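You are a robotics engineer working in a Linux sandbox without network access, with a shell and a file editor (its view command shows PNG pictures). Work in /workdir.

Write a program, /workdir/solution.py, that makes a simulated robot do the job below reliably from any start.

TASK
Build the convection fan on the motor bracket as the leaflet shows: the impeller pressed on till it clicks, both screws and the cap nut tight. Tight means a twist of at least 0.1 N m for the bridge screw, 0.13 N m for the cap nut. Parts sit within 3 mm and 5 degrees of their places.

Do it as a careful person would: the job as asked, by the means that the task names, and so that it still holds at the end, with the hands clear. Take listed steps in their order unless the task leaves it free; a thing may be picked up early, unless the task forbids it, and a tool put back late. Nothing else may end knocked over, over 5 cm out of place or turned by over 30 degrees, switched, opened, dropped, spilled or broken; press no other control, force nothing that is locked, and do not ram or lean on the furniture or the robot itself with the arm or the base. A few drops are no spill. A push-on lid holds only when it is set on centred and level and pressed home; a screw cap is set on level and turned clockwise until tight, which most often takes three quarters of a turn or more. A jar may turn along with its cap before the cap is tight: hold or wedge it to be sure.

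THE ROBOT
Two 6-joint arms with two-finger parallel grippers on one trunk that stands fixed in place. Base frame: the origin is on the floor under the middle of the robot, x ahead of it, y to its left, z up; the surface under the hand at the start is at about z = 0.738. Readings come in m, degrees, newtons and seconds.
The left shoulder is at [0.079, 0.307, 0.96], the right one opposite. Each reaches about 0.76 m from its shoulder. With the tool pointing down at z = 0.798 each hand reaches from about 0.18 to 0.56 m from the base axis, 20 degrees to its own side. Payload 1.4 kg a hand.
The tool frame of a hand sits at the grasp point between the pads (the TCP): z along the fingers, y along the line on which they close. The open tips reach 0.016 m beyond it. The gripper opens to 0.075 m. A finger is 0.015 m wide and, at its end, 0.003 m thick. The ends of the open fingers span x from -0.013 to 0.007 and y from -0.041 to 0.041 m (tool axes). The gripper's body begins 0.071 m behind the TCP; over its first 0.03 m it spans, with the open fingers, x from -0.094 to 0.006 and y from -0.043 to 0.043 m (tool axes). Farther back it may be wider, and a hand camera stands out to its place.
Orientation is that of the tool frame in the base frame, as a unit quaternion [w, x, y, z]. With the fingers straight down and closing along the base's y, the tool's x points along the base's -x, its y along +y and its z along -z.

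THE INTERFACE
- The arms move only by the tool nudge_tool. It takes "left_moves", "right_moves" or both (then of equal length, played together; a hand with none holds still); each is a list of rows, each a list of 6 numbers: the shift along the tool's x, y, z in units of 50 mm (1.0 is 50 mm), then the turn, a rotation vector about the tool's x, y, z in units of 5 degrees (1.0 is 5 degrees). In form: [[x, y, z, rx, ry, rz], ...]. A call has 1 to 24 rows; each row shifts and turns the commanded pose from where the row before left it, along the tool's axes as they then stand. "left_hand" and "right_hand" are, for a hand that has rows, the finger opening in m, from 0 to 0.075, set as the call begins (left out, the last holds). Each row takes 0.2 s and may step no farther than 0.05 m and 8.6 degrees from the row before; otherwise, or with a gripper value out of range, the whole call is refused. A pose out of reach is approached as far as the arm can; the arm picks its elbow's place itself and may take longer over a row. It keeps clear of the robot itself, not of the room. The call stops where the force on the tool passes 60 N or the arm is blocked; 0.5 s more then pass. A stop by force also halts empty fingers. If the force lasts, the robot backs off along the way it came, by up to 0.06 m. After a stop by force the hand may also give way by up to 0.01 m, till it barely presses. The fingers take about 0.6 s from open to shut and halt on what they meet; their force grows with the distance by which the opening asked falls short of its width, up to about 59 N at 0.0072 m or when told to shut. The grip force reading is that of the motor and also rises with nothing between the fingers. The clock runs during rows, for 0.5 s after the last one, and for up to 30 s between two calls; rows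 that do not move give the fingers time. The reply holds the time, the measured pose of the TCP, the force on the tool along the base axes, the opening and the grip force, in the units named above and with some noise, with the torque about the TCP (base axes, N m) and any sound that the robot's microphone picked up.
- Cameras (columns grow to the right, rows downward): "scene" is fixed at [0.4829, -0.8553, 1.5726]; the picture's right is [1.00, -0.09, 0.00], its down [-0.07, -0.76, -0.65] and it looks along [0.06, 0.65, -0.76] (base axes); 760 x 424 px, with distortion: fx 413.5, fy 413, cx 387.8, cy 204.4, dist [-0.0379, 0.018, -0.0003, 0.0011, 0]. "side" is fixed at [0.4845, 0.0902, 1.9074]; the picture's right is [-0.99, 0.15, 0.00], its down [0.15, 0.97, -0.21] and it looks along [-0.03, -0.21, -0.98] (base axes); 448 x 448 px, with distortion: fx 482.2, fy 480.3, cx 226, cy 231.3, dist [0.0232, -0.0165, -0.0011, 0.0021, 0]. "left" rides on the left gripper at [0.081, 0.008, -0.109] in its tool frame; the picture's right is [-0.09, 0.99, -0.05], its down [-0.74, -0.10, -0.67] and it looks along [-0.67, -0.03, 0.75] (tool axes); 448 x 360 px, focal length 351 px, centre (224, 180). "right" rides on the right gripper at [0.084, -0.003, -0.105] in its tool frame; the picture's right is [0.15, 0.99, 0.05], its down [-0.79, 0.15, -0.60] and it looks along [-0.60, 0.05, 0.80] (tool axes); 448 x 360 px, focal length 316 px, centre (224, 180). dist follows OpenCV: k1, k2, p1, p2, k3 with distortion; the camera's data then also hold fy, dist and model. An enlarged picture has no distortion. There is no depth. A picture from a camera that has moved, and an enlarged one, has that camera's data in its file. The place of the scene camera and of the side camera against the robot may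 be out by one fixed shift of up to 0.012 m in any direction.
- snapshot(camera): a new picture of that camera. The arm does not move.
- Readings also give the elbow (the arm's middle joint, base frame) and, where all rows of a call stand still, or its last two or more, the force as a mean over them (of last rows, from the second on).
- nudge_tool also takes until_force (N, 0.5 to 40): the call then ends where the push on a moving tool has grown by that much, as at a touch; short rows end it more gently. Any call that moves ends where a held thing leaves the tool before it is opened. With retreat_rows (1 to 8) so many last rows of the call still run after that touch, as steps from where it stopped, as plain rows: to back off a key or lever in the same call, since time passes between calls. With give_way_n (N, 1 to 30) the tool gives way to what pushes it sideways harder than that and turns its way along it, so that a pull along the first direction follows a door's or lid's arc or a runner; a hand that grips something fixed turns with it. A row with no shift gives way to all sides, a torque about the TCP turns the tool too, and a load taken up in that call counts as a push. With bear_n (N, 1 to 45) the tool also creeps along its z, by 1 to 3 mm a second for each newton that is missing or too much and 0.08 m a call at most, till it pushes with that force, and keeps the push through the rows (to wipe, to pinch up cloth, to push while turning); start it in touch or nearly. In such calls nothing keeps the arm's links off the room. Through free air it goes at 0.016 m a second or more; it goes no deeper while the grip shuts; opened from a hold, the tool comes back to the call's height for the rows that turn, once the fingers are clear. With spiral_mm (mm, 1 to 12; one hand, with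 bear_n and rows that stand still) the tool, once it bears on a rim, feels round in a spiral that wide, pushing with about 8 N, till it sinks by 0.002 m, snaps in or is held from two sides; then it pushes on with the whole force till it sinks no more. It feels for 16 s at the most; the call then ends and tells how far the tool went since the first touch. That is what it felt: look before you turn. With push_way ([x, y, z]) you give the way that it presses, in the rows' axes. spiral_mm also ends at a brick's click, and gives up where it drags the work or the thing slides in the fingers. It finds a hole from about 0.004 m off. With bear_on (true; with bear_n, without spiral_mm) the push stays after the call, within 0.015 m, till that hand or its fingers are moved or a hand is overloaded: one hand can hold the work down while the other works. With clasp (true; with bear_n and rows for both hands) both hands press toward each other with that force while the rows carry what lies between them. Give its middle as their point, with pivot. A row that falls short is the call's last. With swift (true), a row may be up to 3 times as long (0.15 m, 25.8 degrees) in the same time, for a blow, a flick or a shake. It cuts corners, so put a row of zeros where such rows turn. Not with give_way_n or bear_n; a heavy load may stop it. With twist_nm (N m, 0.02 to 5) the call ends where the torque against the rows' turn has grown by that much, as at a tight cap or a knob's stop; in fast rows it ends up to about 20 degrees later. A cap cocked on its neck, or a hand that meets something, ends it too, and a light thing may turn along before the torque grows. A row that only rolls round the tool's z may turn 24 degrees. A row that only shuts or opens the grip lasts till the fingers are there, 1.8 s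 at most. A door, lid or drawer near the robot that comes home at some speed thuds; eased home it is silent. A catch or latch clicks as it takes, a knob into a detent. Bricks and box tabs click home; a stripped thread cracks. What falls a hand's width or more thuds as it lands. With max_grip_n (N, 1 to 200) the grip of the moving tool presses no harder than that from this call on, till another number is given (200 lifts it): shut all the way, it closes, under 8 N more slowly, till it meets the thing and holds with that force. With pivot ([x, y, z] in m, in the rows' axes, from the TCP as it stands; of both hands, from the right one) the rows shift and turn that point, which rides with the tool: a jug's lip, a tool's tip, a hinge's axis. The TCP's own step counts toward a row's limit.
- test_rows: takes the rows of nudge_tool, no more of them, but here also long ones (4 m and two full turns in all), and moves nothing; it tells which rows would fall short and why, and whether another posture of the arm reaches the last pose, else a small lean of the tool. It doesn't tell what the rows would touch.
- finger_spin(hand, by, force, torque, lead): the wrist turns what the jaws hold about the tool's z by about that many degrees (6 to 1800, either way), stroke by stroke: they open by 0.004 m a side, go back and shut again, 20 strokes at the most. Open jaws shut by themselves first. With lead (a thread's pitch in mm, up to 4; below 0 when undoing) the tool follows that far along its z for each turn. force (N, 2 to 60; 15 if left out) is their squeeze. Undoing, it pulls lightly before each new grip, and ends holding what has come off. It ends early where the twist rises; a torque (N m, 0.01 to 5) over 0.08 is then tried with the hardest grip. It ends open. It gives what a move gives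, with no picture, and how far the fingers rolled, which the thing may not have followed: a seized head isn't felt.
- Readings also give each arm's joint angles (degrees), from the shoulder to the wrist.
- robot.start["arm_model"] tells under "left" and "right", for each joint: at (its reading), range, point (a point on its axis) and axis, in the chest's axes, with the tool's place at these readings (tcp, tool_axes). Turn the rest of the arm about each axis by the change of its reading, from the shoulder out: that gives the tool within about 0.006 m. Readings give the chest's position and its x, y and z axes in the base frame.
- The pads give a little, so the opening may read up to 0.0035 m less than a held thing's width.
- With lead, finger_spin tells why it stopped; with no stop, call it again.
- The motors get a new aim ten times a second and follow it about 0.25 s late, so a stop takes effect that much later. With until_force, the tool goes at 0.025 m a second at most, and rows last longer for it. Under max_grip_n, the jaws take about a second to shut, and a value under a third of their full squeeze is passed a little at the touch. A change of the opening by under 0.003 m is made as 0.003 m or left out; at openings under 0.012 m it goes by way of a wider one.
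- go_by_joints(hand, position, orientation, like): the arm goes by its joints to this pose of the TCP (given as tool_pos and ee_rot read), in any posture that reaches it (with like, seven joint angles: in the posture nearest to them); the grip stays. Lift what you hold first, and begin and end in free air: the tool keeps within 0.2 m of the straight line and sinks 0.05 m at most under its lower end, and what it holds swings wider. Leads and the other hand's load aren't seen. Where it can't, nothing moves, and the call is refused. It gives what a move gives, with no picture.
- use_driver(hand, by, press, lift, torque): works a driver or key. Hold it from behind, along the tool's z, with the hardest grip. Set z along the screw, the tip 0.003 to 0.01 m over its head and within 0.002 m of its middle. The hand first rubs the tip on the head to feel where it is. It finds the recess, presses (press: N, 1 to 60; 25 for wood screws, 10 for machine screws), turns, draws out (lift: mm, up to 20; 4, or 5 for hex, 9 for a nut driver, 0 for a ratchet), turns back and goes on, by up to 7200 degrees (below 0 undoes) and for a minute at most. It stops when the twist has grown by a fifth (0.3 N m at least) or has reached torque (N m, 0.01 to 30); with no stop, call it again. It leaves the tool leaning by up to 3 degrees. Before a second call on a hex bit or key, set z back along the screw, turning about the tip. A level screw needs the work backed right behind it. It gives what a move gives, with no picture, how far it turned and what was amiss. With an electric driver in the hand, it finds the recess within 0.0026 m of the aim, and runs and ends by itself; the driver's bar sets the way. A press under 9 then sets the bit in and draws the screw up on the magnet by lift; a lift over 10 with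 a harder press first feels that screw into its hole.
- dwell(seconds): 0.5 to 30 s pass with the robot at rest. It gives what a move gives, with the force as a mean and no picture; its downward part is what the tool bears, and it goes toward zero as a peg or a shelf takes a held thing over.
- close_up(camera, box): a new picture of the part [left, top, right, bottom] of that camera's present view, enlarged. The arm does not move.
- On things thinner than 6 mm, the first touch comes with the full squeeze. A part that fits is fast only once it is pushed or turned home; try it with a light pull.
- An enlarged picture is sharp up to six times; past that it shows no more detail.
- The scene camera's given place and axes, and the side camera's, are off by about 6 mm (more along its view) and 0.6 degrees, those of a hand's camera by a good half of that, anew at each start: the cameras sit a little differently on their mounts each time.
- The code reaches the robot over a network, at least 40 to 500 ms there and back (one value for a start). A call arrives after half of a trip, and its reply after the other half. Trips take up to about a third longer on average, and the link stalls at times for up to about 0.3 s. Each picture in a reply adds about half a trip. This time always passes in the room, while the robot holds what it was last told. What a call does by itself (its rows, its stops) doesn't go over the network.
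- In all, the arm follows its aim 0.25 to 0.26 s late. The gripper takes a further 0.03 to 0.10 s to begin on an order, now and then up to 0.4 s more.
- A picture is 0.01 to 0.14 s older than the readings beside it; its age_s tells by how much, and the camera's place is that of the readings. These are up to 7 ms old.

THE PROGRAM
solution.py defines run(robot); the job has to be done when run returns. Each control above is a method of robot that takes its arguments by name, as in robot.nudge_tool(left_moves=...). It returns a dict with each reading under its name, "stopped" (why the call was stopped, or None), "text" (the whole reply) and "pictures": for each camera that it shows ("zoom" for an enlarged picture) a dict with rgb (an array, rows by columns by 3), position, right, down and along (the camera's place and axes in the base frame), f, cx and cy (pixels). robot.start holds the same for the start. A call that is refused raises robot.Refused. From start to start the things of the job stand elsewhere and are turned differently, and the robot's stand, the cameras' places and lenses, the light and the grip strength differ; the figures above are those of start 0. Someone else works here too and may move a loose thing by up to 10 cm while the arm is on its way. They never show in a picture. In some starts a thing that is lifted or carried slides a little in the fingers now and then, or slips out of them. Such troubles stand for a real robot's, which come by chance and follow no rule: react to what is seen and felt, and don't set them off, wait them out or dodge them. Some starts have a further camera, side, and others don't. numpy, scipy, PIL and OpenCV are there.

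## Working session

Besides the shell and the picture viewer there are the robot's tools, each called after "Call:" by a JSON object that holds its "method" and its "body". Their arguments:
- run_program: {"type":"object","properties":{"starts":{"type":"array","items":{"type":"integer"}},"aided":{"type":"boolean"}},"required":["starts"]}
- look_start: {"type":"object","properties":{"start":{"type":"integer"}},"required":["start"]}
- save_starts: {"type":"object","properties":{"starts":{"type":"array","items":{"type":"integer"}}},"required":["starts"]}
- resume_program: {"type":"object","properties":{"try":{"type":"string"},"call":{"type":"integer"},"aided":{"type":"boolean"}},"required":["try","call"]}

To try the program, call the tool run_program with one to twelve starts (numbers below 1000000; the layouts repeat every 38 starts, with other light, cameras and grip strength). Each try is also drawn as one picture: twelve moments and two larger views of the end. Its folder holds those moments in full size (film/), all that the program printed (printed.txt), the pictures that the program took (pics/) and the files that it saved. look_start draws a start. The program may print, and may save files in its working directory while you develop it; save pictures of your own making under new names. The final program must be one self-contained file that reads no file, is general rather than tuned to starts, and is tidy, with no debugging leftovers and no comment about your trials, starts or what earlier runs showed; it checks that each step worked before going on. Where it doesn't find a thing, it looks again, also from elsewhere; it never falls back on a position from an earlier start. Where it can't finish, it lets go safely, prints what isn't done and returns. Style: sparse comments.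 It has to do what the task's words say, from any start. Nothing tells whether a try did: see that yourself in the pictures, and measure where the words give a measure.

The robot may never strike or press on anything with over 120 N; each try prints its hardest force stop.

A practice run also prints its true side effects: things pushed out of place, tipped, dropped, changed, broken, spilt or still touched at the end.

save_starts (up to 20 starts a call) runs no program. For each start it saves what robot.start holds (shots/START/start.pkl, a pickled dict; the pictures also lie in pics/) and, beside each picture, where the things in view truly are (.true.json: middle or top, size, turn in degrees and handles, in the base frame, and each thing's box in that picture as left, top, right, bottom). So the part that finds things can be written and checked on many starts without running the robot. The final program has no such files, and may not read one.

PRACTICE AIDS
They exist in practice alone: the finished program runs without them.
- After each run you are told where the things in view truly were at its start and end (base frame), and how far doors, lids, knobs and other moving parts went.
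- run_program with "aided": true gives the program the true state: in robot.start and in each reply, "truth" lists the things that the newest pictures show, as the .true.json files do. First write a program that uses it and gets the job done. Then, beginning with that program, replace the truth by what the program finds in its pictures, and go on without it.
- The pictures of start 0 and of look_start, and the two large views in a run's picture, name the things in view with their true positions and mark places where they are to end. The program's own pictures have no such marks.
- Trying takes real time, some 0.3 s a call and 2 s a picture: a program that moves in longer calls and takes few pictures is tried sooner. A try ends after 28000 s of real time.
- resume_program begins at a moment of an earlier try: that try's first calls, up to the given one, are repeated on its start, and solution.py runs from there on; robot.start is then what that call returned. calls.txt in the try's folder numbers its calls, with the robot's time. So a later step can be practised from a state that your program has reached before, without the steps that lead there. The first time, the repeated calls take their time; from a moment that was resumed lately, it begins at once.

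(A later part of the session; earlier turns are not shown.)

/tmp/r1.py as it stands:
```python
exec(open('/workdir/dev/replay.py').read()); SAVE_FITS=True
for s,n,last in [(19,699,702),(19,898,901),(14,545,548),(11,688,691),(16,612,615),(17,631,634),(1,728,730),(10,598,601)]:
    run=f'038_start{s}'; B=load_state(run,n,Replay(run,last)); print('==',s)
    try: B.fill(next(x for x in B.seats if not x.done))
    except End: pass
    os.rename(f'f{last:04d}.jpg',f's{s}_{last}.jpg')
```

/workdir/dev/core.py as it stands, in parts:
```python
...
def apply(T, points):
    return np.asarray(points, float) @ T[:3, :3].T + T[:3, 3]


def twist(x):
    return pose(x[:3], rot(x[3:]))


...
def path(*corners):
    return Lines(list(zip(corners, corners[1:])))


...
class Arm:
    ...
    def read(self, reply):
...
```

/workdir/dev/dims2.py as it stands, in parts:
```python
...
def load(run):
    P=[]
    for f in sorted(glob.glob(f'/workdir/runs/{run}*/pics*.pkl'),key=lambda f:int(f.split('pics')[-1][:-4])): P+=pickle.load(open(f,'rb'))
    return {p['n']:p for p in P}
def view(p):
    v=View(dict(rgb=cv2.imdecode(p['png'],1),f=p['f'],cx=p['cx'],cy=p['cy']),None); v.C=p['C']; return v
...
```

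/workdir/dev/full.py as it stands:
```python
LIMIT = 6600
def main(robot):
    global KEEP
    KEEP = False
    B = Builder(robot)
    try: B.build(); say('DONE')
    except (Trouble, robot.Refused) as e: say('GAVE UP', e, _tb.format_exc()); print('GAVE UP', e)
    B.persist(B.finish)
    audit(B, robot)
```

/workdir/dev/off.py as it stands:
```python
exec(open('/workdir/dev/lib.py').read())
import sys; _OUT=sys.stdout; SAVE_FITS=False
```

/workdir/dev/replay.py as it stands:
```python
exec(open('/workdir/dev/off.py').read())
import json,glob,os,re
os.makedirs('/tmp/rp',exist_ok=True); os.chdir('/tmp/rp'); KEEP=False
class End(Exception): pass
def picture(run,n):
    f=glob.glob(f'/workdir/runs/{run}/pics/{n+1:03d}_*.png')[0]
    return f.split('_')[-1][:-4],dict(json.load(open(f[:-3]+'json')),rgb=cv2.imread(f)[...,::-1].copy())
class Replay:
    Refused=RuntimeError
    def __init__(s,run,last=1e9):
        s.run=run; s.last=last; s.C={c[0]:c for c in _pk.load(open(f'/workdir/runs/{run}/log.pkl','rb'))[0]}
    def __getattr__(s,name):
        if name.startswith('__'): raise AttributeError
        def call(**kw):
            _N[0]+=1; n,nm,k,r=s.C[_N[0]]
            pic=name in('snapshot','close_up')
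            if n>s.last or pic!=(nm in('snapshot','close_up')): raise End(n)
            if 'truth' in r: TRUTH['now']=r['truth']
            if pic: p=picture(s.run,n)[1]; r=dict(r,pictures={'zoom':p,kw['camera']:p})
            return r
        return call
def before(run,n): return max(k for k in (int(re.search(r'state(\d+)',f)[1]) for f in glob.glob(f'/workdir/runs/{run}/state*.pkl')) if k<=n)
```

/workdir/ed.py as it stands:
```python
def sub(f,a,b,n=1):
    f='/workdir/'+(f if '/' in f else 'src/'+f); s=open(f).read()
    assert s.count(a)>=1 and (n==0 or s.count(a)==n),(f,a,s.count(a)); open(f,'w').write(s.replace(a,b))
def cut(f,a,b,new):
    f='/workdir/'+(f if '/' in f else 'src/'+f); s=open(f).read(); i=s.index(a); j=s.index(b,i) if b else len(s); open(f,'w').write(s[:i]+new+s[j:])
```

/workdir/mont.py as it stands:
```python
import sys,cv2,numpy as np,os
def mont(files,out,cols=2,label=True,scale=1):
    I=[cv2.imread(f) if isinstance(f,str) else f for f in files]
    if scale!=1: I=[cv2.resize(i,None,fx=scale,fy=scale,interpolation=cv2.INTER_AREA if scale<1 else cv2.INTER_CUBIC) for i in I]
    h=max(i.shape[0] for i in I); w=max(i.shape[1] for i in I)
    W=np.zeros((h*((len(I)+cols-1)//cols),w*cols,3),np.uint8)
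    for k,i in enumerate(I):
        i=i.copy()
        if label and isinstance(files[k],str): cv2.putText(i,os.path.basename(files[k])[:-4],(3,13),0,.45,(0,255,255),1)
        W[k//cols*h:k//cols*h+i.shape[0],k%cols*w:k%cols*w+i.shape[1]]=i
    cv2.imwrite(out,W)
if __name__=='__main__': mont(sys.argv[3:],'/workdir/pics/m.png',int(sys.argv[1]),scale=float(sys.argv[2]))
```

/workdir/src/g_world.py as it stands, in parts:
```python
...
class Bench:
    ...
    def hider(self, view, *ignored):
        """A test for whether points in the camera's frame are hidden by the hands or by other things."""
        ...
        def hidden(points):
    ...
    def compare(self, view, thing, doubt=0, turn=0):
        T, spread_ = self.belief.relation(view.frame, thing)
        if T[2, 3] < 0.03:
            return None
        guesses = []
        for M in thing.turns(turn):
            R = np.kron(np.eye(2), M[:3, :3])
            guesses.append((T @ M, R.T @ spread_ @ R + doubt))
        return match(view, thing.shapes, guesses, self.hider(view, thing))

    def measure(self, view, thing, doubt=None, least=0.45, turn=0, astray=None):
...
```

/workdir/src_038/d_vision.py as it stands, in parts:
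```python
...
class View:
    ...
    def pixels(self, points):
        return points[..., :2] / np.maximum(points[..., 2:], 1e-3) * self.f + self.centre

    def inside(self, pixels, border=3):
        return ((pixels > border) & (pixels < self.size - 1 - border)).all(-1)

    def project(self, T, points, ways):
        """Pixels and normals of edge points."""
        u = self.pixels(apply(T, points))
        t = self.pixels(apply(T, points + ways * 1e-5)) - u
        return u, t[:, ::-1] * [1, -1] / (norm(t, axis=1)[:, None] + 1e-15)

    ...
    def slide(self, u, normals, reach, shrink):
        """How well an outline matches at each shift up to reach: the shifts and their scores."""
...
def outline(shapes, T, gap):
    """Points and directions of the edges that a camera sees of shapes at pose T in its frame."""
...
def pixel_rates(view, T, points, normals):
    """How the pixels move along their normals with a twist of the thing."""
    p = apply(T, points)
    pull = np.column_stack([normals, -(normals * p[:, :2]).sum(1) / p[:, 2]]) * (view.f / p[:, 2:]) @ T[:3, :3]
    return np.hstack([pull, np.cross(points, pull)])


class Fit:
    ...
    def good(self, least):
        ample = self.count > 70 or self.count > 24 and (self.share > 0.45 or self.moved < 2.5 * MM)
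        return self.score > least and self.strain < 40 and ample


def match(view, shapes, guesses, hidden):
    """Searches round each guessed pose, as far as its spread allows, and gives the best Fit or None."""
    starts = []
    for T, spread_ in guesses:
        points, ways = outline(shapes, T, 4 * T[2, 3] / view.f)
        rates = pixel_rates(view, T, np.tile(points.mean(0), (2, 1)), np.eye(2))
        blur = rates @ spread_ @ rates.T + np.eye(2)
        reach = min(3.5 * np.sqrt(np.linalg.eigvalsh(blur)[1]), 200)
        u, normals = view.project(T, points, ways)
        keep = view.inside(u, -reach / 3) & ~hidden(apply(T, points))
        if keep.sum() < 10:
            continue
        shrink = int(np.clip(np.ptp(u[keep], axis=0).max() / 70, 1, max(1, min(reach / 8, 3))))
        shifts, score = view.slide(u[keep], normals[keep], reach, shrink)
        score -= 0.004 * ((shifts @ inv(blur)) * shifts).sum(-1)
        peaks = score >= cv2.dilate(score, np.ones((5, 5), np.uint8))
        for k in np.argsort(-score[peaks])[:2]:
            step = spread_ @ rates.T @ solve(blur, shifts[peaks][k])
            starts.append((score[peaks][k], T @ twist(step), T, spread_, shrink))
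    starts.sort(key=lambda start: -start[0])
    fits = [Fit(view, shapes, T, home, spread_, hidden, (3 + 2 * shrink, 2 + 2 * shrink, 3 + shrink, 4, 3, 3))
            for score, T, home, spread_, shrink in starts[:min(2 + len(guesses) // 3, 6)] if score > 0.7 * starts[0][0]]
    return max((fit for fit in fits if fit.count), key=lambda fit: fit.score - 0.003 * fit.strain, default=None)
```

View /workdir/pics/m.png

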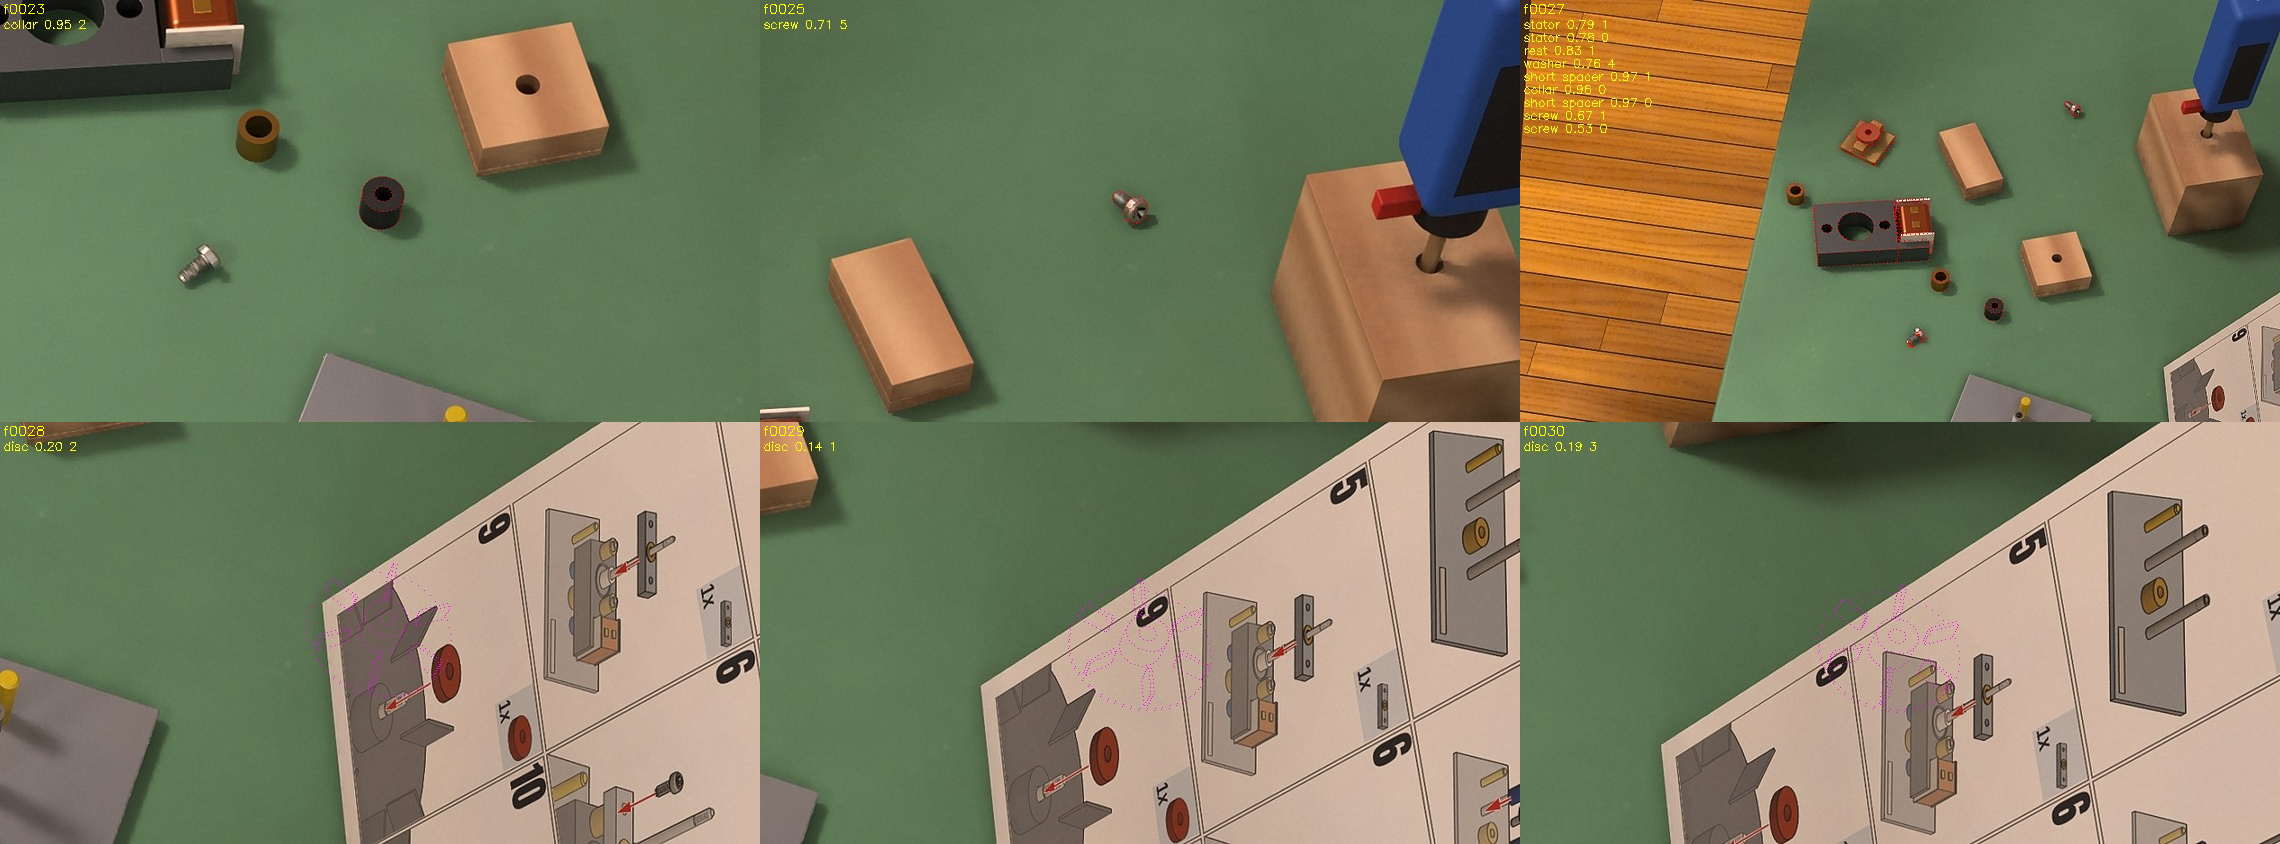

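```bash
cd /workdir && python3 - <<'E'
exec(open('/workdir/ed.py').read())
cut('dev/replay.py','def picture(','class Replay','''def picture(run,n,_c={}):
    if run not in _c:
        F=sorted((f for f in glob.glob(f'/workdir/runs/{run}/pics/*.png') if '/000_' not in f),key=lambda f:int(os.path.basename(f).split('_')[0]))
        N=[int(l.split()[0]) for l in open(f'/workdir/runs/{run}/calls.txt') if 'close_up' in l or 'snapshot' in l]
        assert len(F)==len(N),(len(F),len(N)); _c[run]=dict(zip(N,F))
    f=_c[run][n]
    return f.split('_')[-1][:-4],dict(json.load(open(f[:-3]+'json')),rgb=cv2.imread(f)[...,::-1].copy())
''')
E
python3 /tmp/r1.py | grep -v "screw" | sed 's/  */ /g' | cut -c1-110 && python3 mont.py 3 1 /tmp/rp/s19_702.jpg /tmp/rp/s19_901.jpg /tmp/rp/s14_548.jpg /tmp/rp/s16_615.jpg /tmp/rp/s17_634.jpg /tmp/rp/s1_730.jpg
```

```text
== 19
#702 fit left bracket none
#702 fit left stator score 0.21 n 72 share 0.09 strain 2.4 d [ 0.67 -0.37 1.68] [-0.13 -0.12 0.05]
#702 fit left rotor score 0.30 n 88 share 0.19 strain 4.5 d [-1.65 -1.27 0.62] [-0.05 -0.01 -0.17]
#702 fit left bridge score 0.38 n 298 share 0.86 strain 5.4 d [0.51 0.41 2.14] [-0.01 0.29 -0.93]
#702 fit left bridge score 0.41 n 307 share 0.89 strain 2.5 d [-0.26 2.35 2.79] [ 0.17 -0.36 -0.54]
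#702 fit left long spacer none
#702 fit left short spacer none
#702 fit left short spacer score 0.50 n 46 share 0.29 strain 26.4 d [4.37 2.58 2.41] [-0.07 -0.34 0.45]
#702 fit left bush none
== 19
#901 fit left bracket none
#901 fit left stator score 0.65 n 148 share 0.22 strain 26.4 d [ 0.89 3.71 -4.35] [0.45 0.36 0.39]
#901 fit left rotor score 0.25 n 90 share 0.20 strain 0.3 d [-0.2 0.22 0.06] [ 0.03 -0.03 0.04]
#901 fit left bridge score 0.47 n 231 share 0.66 strain 17.2 d [-1.83 1.67 0.36] [ 0.19 -0.27 0.28]
#901 fit left bridge score 0.84 n 217 share 0.62 strain 3.4 d [-0.73 -0.77 -0.56] [-0.35 -0.79 0.55]
#901 shifted bridge True
#901 fit left long spacer none
#901 fit left short spacer none
#901 fit left short spacer none
#901 fit left bush none
== 14
#548 fit right bracket score 0.94 n 17 share 0.03 strain 3.3 d [-1.17 -1.16 -0.35] [-0.11 0.12 -0.04]
#548 fit right stator score 0.52 n 269 share 0.38 strain 9.9 d [-2.75 0.14 0.03] [-0.02 0.17 -0.17]
#548 fit right rotor score 0.18 n 27 share 0.12 strain 0.3 d [0.03 0.01 0.1 ] [-0. 0. 0.02]
#548 fit right bridge score 0.30 n 59 share 0.22 strain 0.2 d [-0.01 -0.01 -0.01] [ 0.02 -0.04 0.02]
#548 fit right bridge score 0.97 n 56 share 0.21 strain 1.9 d [ 2.11 -1.75 0.11] [0. 0.03 0.98]
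#548 fit right long spacer none
#548 fit right short spacer none
#548 fit right short spacer none
#548 fit right bush none
== 11
#691 fit left bracket score 0.90 n 30 share 0.06 strain 2.0 d [-1.28 -0.54 -0.15] [-0.01 0.11 -0.03]
#691 fit left stator score 0.56 n 223 share 0.30 strain 3.0 d [-0.16 0.27 1.15] [-0.14 0.05 -0.05]
#691 fit left rotor score 0.57 n 31 share 0.12 strain 19.2 d [-0.01 -0.2 0.68] [-0.13 0.43 0.25]
#691 fit left bridge score 0.27 n 102 share 0.32 strain 0.8 d [ 0.01 -0.02 0.24] [ 0.1 0. -0.02]
#691 fit left bridge score 0.92 n 88 share 0.28 strain 1.9 d [-0.37 -1.38 -0.52] [-0.59 -0.36 0.2 ]
#691 shifted bridge True
#691 fit left long spacer none
#691 fit left short spacer none
#691 fit left short spacer none
#691 fit left bush none
== 16
#615 fit left bracket score 0.94 n 47 share 0.11 strain 23.8 d [2.79 3.74 0.41] [ 0.4 -0.27 -0.27]
#615 fit left stator score 0.40 n 399 share 0.52 strain 14.3 d [2.54 2.6 0.44] [ 0.05 0.13 -0.07]
#615 fit left rotor score 0.84 n 87 share 0.39 strain 21.0 d [2.76 3.44 0.86] [ 0.34 -0.64 0.19]
#615 fit left bridge score 0.23 n 109 share 0.41 strain 4.6 d [-0.16 -0.31 0.23] [-0.06 -0.02 0.12]
#615 fit left bridge score 0.92 n 113 share 0.43 strain 1.8 d [-2. -1.28 -1.08] [-0.02 0.03 -1.05]
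#615 shifted bridge True
#615 fit left long spacer none
#615 fit left long spacer none
#615 fit left short spacer none
#615 fit left short spacer none
#615 fit left bush none
== 17
#634 fit right bracket none
#634 fit right stator score 0.62 n 48 share 0.06 strain 0.3 d [0.07 0.04 0.05] [-0.06 -0.07 0.02]
#634 fit right rotor score 0.76 n 104 share 0.21 strain 21.9 d [-2.87 -0.98 1.09] [ 0.1 0.51 -0.09]
#634 fit right bridge score 0.38 n 157 share 0.47 strain 2.5 d [-0.14 -0.14 -0.04] [0.07 0.04 0.1 ]
#634 fit right bridge score 0.86 n 140 share 0.43 strain 2.3 d [-0.02 1.05 -0.64] [-0.22 -0.47 1.43]
#634 shifted bridge True
#634 fit right long spacer none
#634 fit right short spacer none
#634 fit right short spacer none
#634 fit right bush none
== 1
#730 fit left bracket none
#730 fit left stator score 0.77 n 30 share 0.04 strain 0.4 d [-0.39 -0.44 0.04] [-0.01 0.04 -0.04]
#730 fit left rotor score 0.75 n 81 share 0.18 strain 26.5 d [-1.1 1.66 0.07] [ 0.32 -0.54 -0.13]
#730 fit left bridge score 0.23 n 177 share 0.49 strain 5.5 d [-0.09 0.04 -0.25] [-0.36 0.15 0.01]
#730 fit left bridge score 0.87 n 153 share 0.43 strain 2.0 d [-0.42 -2.11 -1.13] [ 0.39 0.26 -0.69]
#730 shifted bridge True
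#730 fit left long spacer none
#730 fit left short spacer none
#730 fit left short spacer none
#730 fit left bush none
== 10
#601 fit left bracket score 0.94 n 34 share 0.07 strain 3.4 d [-1.41 -1.15 -0.23] [-0.04 0.12 -0.11]
#601 fit left stator score 0.54 n 265 share 0.36 strain 8.7 d [-0. 0.3 0.7] [-0.27 0.27 -0.11]
#601 fit left rotor none
#601 fit left bridge score 0.56 n 68 share 0.25 strain 0.9 d [ 0.06 -0. 0.12] [-0.03 0.07 0.04]
#601 fit left bridge score 0.86 n 73 share 0.27 strain 0.4 d [-0.05 -0.94 -0.6 ] [-0.02 -0.1 0.61]
#601 shifted bridge True
#601 fit left long spacer none
#601 fit left short spacer none
#601 fit left short spacer none
#601 fit left bush none
```

```bash
cd /workdir && python3 - <<'E'
exec(open('/workdir/ed.py').read())
sub('src/d_vision.py',"ample = self.count > 70 or self.count > 24","ample = self.count > (50 if self.score > 0.85 else 70) or self.count > 24")
sub('src/g_world.py','''        return match(view, thing.shapes, guesses, self.hider(view, thing))
''','''        return match(view, thing.shapes, guesses, self.hider(view, thing))
''')
cut('src/d_vision.py','def match(','    starts.sort','''def match(view, shapes, guesses, hidden):
    """Searches round each guessed pose, as far as its spread allows, and gives the best Fit or None."""
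    starts = []
    for home, spread_ in guesses:
        points, ways = outline(shapes, home, 4 * home[2, 3] / view.f)
        rates = pixel_rates(view, home, np.tile(points.mean(0), (2, 1)), np.eye(2))
        blur = rates @ spread_ @ rates.T + np.eye(2)
        reach, gain = min(3.5 * np.sqrt(np.linalg.eigvalsh(blur)[1]), 200), spread_ @ rates.T @ inv(blur)
        u = view.pixels(apply(home, points))
        keep = view.inside(u, -reach / 3) & ~hidden(apply(home, points))
        if keep.sum() < 10:
            continue
        size = np.ptp(u[keep], axis=0).max()
        shrink = int(np.clip(size / 70, 1, max(1, min(reach / 8, 3))))
        ray = np.append(home[2, :3], np.cross(points.mean(0), home[2, :3]))
        farther = (spread_ - gain @ rates @ spread_) @ ray
        depth = np.sqrt(abs(ray @ farther))
        for share in (0, -1.5 / depth, 1.5 / depth) if size * depth / home[2, 3] > 1.3 * shrink else (0,):
            u, normals = view.project(home @ twist(share * farther), points[keep], ways[keep])
            shifts, score = view.slide(u, normals, reach, shrink)
            score -= 0.004 * (((shifts @ inv(blur)) * shifts).sum(-1) + (share * depth) ** 2)
            peaks = score >= cv2.dilate(score, np.ones((5, 5), np.uint8))
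            for k in np.argsort(-score[peaks])[:2]:
                starts.append((score[peaks][k], home @ twist(gain @ shifts[peaks][k] + share * farther), home, spread_, shrink))
''')
sub('src/d_vision.py',"starts[:min(2 + len(guesses) // 3, 6)]","starts[:min(2 + len(starts) // 6, 6)]")
E
./build.sh dev/full.py; python3 /tmp/r1.py | grep -E "bridge|==" | sed 's/  */ /g' | cut -c1-110
```

```text
== 19
#702 fit left bridge score 0.38 n 298 share 0.86 strain 5.4 d [0.51 0.41 2.14] [-0.01 0.29 -0.93]
#702 fit left bridge score 0.42 n 308 share 0.89 strain 3.0 d [-0.58 2.71 2.86] [ 0.25 -0.31 -0.64]
== 19
#901 fit left bridge score 0.47 n 231 share 0.66 strain 17.2 d [-1.83 1.67 0.36] [ 0.19 -0.27 0.28]
#901 fit left bridge score 0.84 n 217 share 0.62 strain 3.4 d [-0.73 -0.77 -0.56] [-0.35 -0.79 0.55]
#901 shifted bridge True
== 14
#548 fit right bridge score 0.30 n 59 share 0.22 strain 0.2 d [-0.01 -0.01 -0.01] [ 0.02 -0.04 0.02]
#548 fit right bridge score 0.97 n 56 share 0.21 strain 1.9 d [ 2.11 -1.75 0.11] [0. 0.03 0.98]
#548 shifted bridge True
== 11
#691 fit left bridge score 0.27 n 102 share 0.32 strain 0.8 d [ 0.01 -0.02 0.24] [ 0.1 0. -0.02]
#691 fit left bridge score 0.92 n 88 share 0.28 strain 1.9 d [-0.37 -1.38 -0.52] [-0.59 -0.36 0.2 ]
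#691 shifted bridge True
== 16
#615 fit left bridge score 0.23 n 109 share 0.41 strain 4.6 d [-0.16 -0.31 0.23] [-0.06 -0.02 0.12]
#615 fit left bridge score 0.92 n 113 share 0.43 strain 1.8 d [-2. -1.28 -1.08] [-0.02 0.03 -1.05]
#615 shifted bridge True
== 17
#634 fit right bridge score 0.38 n 157 share 0.47 strain 2.5 d [-0.14 -0.14 -0.04] [0.07 0.04 0.1 ]
#634 fit right bridge score 0.87 n 140 share 0.43 strain 2.3 d [-0.03 1.05 -0.64] [-0.22 -0.47 1.43]
#634 shifted bridge True
== 1
#730 fit left bridge score 0.23 n 177 share 0.49 strain 5.5 d [-0.09 0.04 -0.25] [-0.36 0.15 0.01]
#730 fit left bridge score 0.88 n 152 share 0.42 strain 2.0 d [-0.43 -2.1 -1.13] [ 0.4 0.27 -0.7 ]
#730 shifted bridge True
== 10
#601 fit left bridge score 0.56 n 68 share 0.25 strain 0.9 d [ 0.06 -0. 0.12] [-0.03 0.07 0.04]
#601 fit left bridge score 0.86 n 73 share 0.27 strain 0.4 d [-0.05 -0.94 -0.6 ] [-0.02 -0.1 0.61]
#601 shifted bridge True
```

```bash
cd /workdir && wc -l src/*.py && ls dev && cat build.sh && cat dev/full.py && diff src/d_vision.py src_038/d_vision.py
```

```text
   146 src/a_geom.py
   108 src/b_shapes.py
    69 src/c_parts.py
   196 src/d_vision.py
   101 src/e_belief.py
   272 src/f_arm.py
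   132 src/g_world.py
   129 src/h_space.py
   217 src/i_plan.py
   607 src/j_skills.py
   324 src/k_find.py
   256 src/l_job.py
  2557 total
base0.py
base1.py
cal.py
cal2.py
core.py
debug.py
det.py
dims.py
dims2.py
e1.py
e10.py
e11.py
e12.py
e13.py
e14.py
e15.py
e16.py
e17.py
e18.py
e2.py
e3.py
e4.py
e5.py
e6.py
e7.py
e8.py
e9.py
fake.py
full.py
ld.py
lib.py
off.py
one.py
plot.py
reach.py
replay.py
sim.py
st.py
tq.py
trace.py
tru.py
vis0.py
#!/bin/bash
cd /workdir; cat src/*.py > dev/core.py; cat dev/core.py dev/debug.py > dev/lib.py
if [ -n "$1" ]; then cat dev/lib.py "$@" > solution.py; else cp dev/core.py solution.py; fi
python3 -m py_compile solution.py
LIMIT = 6600
def main(robot):
    global KEEP
    KEEP = False
    B = Builder(robot)
    try: B.build(); say('DONE')
    except (Trouble, robot.Refused) as e: say('GAVE UP', e, _tb.format_exc()); print('GAVE UP', e)
    B.persist(B.finish)
    audit(B, robot)
163c163
<         ample = self.count > (50 if self.score > 0.85 else 70) or self.count > 24 and (self.share > 0.45 or self.moved < 2.5 * MM)
---
>         ample = self.count > 70 or self.count > 24 and (self.share > 0.45 or self.moved < 2.5 * MM)
170,172c170,172
<     for home, spread_ in guesses:
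<         points, ways = outline(shapes, home, 4 * home[2, 3] / view.f)
<         rates = pixel_rates(view, home, np.tile(points.mean(0), (2, 1)), np.eye(2))
---
>     for T, spread_ in guesses:
>         points, ways = outline(shapes, T, 4 * T[2, 3] / view.f)
>         rates = pixel_rates(view, T, np.tile(points.mean(0), (2, 1)), np.eye(2))
174,176c174,176
<         reach, gain = min(3.5 * np.sqrt(np.linalg.eigvalsh(blur)[1]), 200), spread_ @ rates.T @ inv(blur)
<         u = view.pixels(apply(home, points))
<         keep = view.inside(u, -reach / 3) & ~hidden(apply(home, points))
---
>         reach = min(3.5 * np.sqrt(np.linalg.eigvalsh(blur)[1]), 200)
>         u, normals = view.project(T, points, ways)
>         keep = view.inside(u, -reach / 3) & ~hidden(apply(T, points))
179,190c179,185
<         size = np.ptp(u[keep], axis=0).max()
<         shrink = int(np.clip(size / 70, 1, max(1, min(reach / 8, 3))))
<         ray = np.append(home[2, :3], np.cross(points.mean(0), home[2, :3]))
<         farther = (spread_ - gain @ rates @ spread_) @ ray
<         depth = np.sqrt(abs(ray @ farther))
<         for share in (0, -1.5 / depth, 1.5 / depth) if size * depth / home[2, 3] > 1.3 * shrink else (0,):
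<             u, normals = view.project(home @ twist(share * farther), points[keep], ways[keep])
<             shifts, score = view.slide(u, normals, reach, shrink)
<             score -= 0.004 * (((shifts @ inv(blur)) * shifts).sum(-1) + (share * depth) ** 2)
<             peaks = score >= cv2.dilate(score, np.ones((5, 5), np.uint8))
<             for k in np.argsort(-score[peaks])[:2]:
<                 starts.append((score[peaks][k], home @ twist(gain @ shifts[peaks][k] + share * farther), home, spread_, shrink))
---
>         shrink = int(np.clip(np.ptp(u[keep], axis=0).max() / 70, 1, max(1, min(reach / 8, 3))))
>         shifts, score = view.slide(u[keep], normals[keep], reach, shrink)
>         score -= 0.004 * ((shifts @ inv(blur)) * shifts).sum(-1)
>         peaks = score >= cv2.dilate(score, np.ones((5, 5), np.uint8))
>         for k in np.argsort(-score[peaks])[:2]:
>             step = spread_ @ rates.T @ solve(blur, shifts[peaks][k])
>             starts.append((score[peaks][k], T @ twist(step), T, spread_, shrink))
193c188
<             for score, T, home, spread_, shrink in starts[:min(2 + len(starts) // 6, 6)] if score > 0.7 * starts[0][0]]
---
>             for score, T, home, spread_, shrink in starts[:min(2 + len(guesses) // 3, 6)] if score > 0.7 * starts[0][0]]
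```

```bash
cd /workdir && cat src/l_job.py
```

```text
# ---------------------------------------------------------------- the job

PLATE = np.array([0.08, 0.055])
DETOUR = {'rotor': 3.5, 'impeller': 2.5}


class Builder(Finder):
    """Goes through the leaflet, and finds a way on when a step goes wrong."""

    def __init__(self, robot):
        super().__init__(robot)
        self.seats, self.site, self.builder, self.touched = leaflet(), None, None, False
        self.bad_sites, self.prepared, self.sought = [], set(), set()

    def loose(self, kind=None):
        seated = [seat.part for seat in self.seats]
        return [thing for thing in self.things
                if thing not in seated and thing.kind not in ('bracket', 'rest') and kind in (None, thing.kind)]

    def carrier(self):
        return next((arm for arm in self.arms if arm.held), None)

    def outlook(self, thing):
        """A plan for a part as the fan will stand when its turn comes."""
        turn = max(k for k, seat in enumerate(self.seats) if seat.kind == thing.kind)
        earlier = [('bracket', np.zeros(3))] + [(seat.kind, seat.place) for seat in self.seats[:turn] if seat.kind != thing.kind]
        gone = [other for other in self.things if other.kind in dict(earlier)]
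        return Plan(self, thing, self.seats[turn].target(self.site), gone,
                    [apply(self.site, SKINS[kind] + place) for kind, place in earlier])

    def shift(self, thing, later, limit=np.inf, depth=0):
        """Moves a part to a handier place, or first what is in its way. Tells whether anything was moved."""
        plan = Plan(self, thing, None)
        holds = plan.some_holds()
        if limit > 7 and (not holds or holds[0].cost > 5) and self.unblock(thing, depth):
            return True
        if not holds:
            return depth == 0 and self.draw(thing)
        cost, hold, T = plan.halfway(holds, later, self.builder, limit)
        say('halfway', thing.kind, len(holds), cost, limit)
        if hold:
            self.pick(hold)
            self.set_down(hold.arm, T)
        return hold is not None

    def unblock(self, thing, depth=0):
        """Moves one of the parts away that leave the fingers no room at this one."""
        tree = cKDTree(thing.points())
        gaps = {other: tree.query(other.points())[0].min() for other in self.loose() if other is not thing}
        near = [other for other in sorted(gaps, key=gaps.get)[:4] if gaps[other] < 0.15 and depth < 2]
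        for group in itertools.chain(*(itertools.combinations(near, n) for n in (1, 2))):
            holds = Plan(self, thing, None, group).some_holds()
            if holds and holds[0].cost < 4.5 and any(self.shift(other, self.outlook(other), depth=depth + 1) for other in group):
                return True
        return False

    def put_aside(self, arm):
        thing, hold = arm.held, arm.hold
        plan = Plan(self, thing, None)
        hold.grip, hold.space, hold.cost = inv(thing.local()), plan.spaces[arm], 0
        T = self.site if thing.kind == 'bracket' else plan.halfway([hold], self.outlook(thing), self.builder)[2]
        if T is None:
            raise Trouble(f'there is no place to set the {thing.kind} down')
        self.set_down(arm, T)

    def sites(self, bracket):
        """Poses for the bracket at which one arm can build the fan and the other can help, the best first."""
        parts = [(thing, thing.points()[::1 + len(thing.skin) // 60, :2]) for thing in self.loose()]
        fixed = np.vstack([self.clutter] + [rest.points() for rest in self.known('rest')])
        low, tall = (cKDTree(np.vstack([fixed[fixed[:, 2] > self.level() + z, :2], [9, 9]])) for z in (0, 0.11))
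        plate = np.array(list(itertools.product(*(np.linspace(-half, half, 9) for half in PLATE), [0])))

        def cost(T, arm, moved):
            place, floor = T[:2, 3], apply(T, plate)[:, :2]
            helper = norm(place - arm.partner.base[:2])
            total = ((max(abs(norm(place - arm.base[:2]) - 0.38) - 0.025, 0) / 0.014) ** 2 + (max(helper - 0.42, 0) / 0.13) ** 2
                     + (wrap(yaw_of(T) - bearing(place - arm.base[:2]) - np.pi / 2, np.pi) / (18 * DEG)) ** 2
                     + 150 * max(0.17 - tall.query(place)[0], 0) + 100 * max(helper - 0.66, 0))
            if total > 9 or moved and (low.query(floor)[0].min() < 0.014 or self.inland(floor).min() < 6 * MM):
                return np.inf
            for thing, points in parts:
                total += 0.5 * DETOUR.get(thing.kind, 2) * (
                    (moved and (abs((points - place) @ T[:2, :2]) - PLATE).max(1).min() < 0.012)
                    or 0.5 * (helper > 0.44 and norm(points[0] - arm.base[:2]) > 0.6))
            return total + moved * (1.5 + 2 * norm(place - bracket.place()[:2]))
        options = [(bracket.pose(), arm, False) for arm in self.arms]
        for arm, radius, inward, askew in itertools.product(
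                self.arms, np.arange(0.33, 0.44, 0.01), np.arange(0, 66, 1.5) * DEG, np.arange(-30, 31, 10) * DEG):
            heading = inward * arm.mirror
            place = (arm.base + rot(UP * heading)[:, 0] * radius)[:2]
            options.append((yawed(heading + np.pi / 2 + askew, [*place, self.level()]), arm, True))
        costs = [cost(*option) for option in options]
        for k in np.argsort(costs):
            if costs[k] < np.inf and all(norm(options[k][0][:2, 3] - bad) > 0.025 for bad in self.bad_sites * options[k][2]):
                say('site', costs[k], costs[:2], options[k][0][:2, 3], yaw_of(options[k][0]) / DEG, options[k][1].side, options[k][2])
                yield options[k]

    def place_bracket(self):
        """One move toward having the bracket where the arms can work on it. Tells when it is there."""
        if self.carrier():
            return self.put_aside(self.carrier())
        if not self.known('bracket') and not self.search('bracket'):
            raise Trouble('the bracket is not to be found')
        bracket = self.mounted['bracket'] = self.known('bracket')[0]
        for self.site, self.builder, moved in itertools.islice(self.sites(bracket), 12):
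            if not moved:
                self.examine(None, bracket)
                return True
            gaps = {thing: (abs(apply(inv(self.site), thing.points())[:, :2]) - PLATE).max(1).min() for thing in self.loose()}
            crowd = [thing for thing in gaps if gaps[thing] < 7 * MM]
            target = Target([self.site, self.site @ yawed(np.pi)])
            hold = Plan(self, bracket, target, crowd).direct(bracket.pose(), 9)[1]
            if hold and not crowd:
                self.site = target.best(hold.space, hold.grip, hold.width)[1]
                self.pick(hold)
                return self.set_down(hold.arm, self.site)
            if hold and any(self.shift(thing, self.outlook(thing)) for thing in crowd):
                return False
            if not Plan(self, bracket, None).some_holds() and self.unblock(bracket):
                return False
            self.bad_sites.append(self.site[:2, 3])
        raise Trouble('the bracket cannot be brought within reach')

    def prepare(self):
        """Moves one part that the growing fan would put out of reach. Tells when there is none."""
        if self.carrier():
            return self.put_aside(self.carrier())
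        for thing in [thing for thing in self.loose() if thing not in self.prepared]:
            later = self.outlook(thing)
            if thing.parent is not self.top and self.shift(thing, later):
                return False
            if later.direct(thing.pose(), 4)[1] is None:
                costs = [min([hold.cost for hold in plan.some_holds()], default=HOPELESS) for plan in (Plan(self, thing, None), later)]
                say('prepare', thing.kind, costs)
                if costs[1] >= min(costs[0] + 1.5, HOPELESS) and self.shift(thing, later):
                    return False
            self.prepared.add(thing)
        return True

    def fill(self, seat):
        """One move toward having the part in its seat. Tells when it is there."""
        arm, self.site = self.carrier(), self.mounted['bracket'].pose()
        self.touched = bool(arm or seat.part)
        if arm:
            _, goal, short = seat.target(self.site).best(Space(self, arm), inv(arm.held.local()), arm.hold.width, 2)
            arm.hold.tries += 1
            if arm.held.kind != seat.kind or goal is None or arm.hold.blind or arm.hold.tries > 3:
                return self.put_aside(arm)
            self.mount(arm, seat, goal, short)
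        elif not seat.part:
            if not self.loose(seat.kind) and not self.search(seat.kind):
                raise Trouble(f'the {seat.kind} is not to be found')
            plans = [Plan(self, thing, seat.target(self.site)) for thing in self.loose(seat.kind)]
            plans = [plan for plan in plans if plan.thing.parent is not self.top] or plans
            options = sorted(((*plan.direct(plan.thing.pose(), HOPELESS), plan) for plan in plans), key=lambda option: option[0])
            cost, hold, _ = options[0]
            say('PLAN', seat.kind, cost)
            if not any(cost > 3 and self.shift(plan.thing, plan, cost - DETOUR.get(seat.kind, 2)) for _, _, plan in options):
                if hold is None:
                    raise Trouble(f'the {seat.kind} cannot be taken where it lies')
                self.pick(hold)
        else:
            if seat.kind in THREADS:
                self.tighten(seat, self.builder.partner)
            seat.done = True
        return seat.done

    def lose(self, thing):
        self.last_seen[thing.kind] = thing.place(thing.middle)
        self.things.remove(thing)
        self.sought.discard(thing.kind)
        for seat in self.seats:
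            if seat.part is thing:
                seat.part, seat.rounds, seat.turned = None, 0, 0.0

    def recover(self, trouble):
        """Takes stock after a trouble: what has left the fingers or its place has to be found anew."""
        lost, begun = getattr(trouble, 'thing', None), self.seats[0].part is not None
        for arm in self.arms:
            self.belief.fade(arm.offset, 1, np.eye(6) * (0.15 * DEG) ** 2)
            if arm.held:
                arm.read(self.robot.dwell(seconds=1.0))
            if arm.holding() and arm.held is lost:
                arm.hold.blind, lost = True, None
            elif arm.held and not arm.holding():
                lost, arm.held = arm.held, None
                arm.drag.carry(0)
        if lost in self.things and not (begun and lost.kind == 'bracket'):
            self.lose(lost)
        for arm in sorted(self.arms, key=lambda arm: arm.busy):
            if not arm.parked:
                arm.relax()
                self.withdraw(arm, 0.05 * arm.busy, 0.03 * self.touched)
                if arm.partner.busy:
                    self.park(arm)
        if self.touched and not self.regain() and not self.carrier():
            raise Trouble('the fan cannot be made out')

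    def gather(self):
        """Searches once for each part that has gone missing, so that the hands know what lies where."""
        for kind in [kind for kind in self.missing() if kind not in self.sought]:
            self.sought.add(kind)
            while self.missing()[kind] and self.search(kind, kind not in self.last_seen):
                pass

    def persist(self, move, *arguments):
        """Repeats a move until it tells that its goal is reached."""
        troubles, pending = [], None
        for _ in range(30):
            try:
                CHECKPOINT(self, pending)
                if pending:
                    self.recover(pending)
                    pending = None
                if not self.carrier() and move != self.finish:
                    self.gather()
                if move(*arguments):
                    return
            except (Trouble, self.robot.Refused) as trouble:
                say('TROUBLE', trouble, tr(getattr(getattr(trouble, 'thing', None), 'kind', None)))
                pending = trouble
                troubles.append(str(trouble))
                if troubles.count(str(trouble)) > 3:
                    raise
        raise Trouble('too many moves were in vain')

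    def build(self):
        if self.shore is None:
            self.survey()
        if not self.seats[0].part:
            self.persist(self.place_bracket)
            self.persist(self.prepare)
        for seat in self.seats:
            if not seat.done:
                self.persist(self.fill, seat)

    def finish(self):
        """Sets down what is still held and takes the hands away."""
        if self.carrier():
            return self.put_aside(self.carrier())
        for arm in sorted(self.arms, key=lambda arm: arm.busy):
            self.park(arm)
        return True


def run(robot):
    builder = Builder(robot)
    try:
        builder.build()
    except (Trouble, robot.Refused) as trouble:
        print(f'Stopped: {trouble}. Not done:', ', '.join(seat.kind for seat in builder.seats if not seat.done))
    try:
        builder.persist(builder.finish)
    except (Trouble, robot.Refused) as trouble:
        print(f'The hands could not be taken clear: {trouble}')
```

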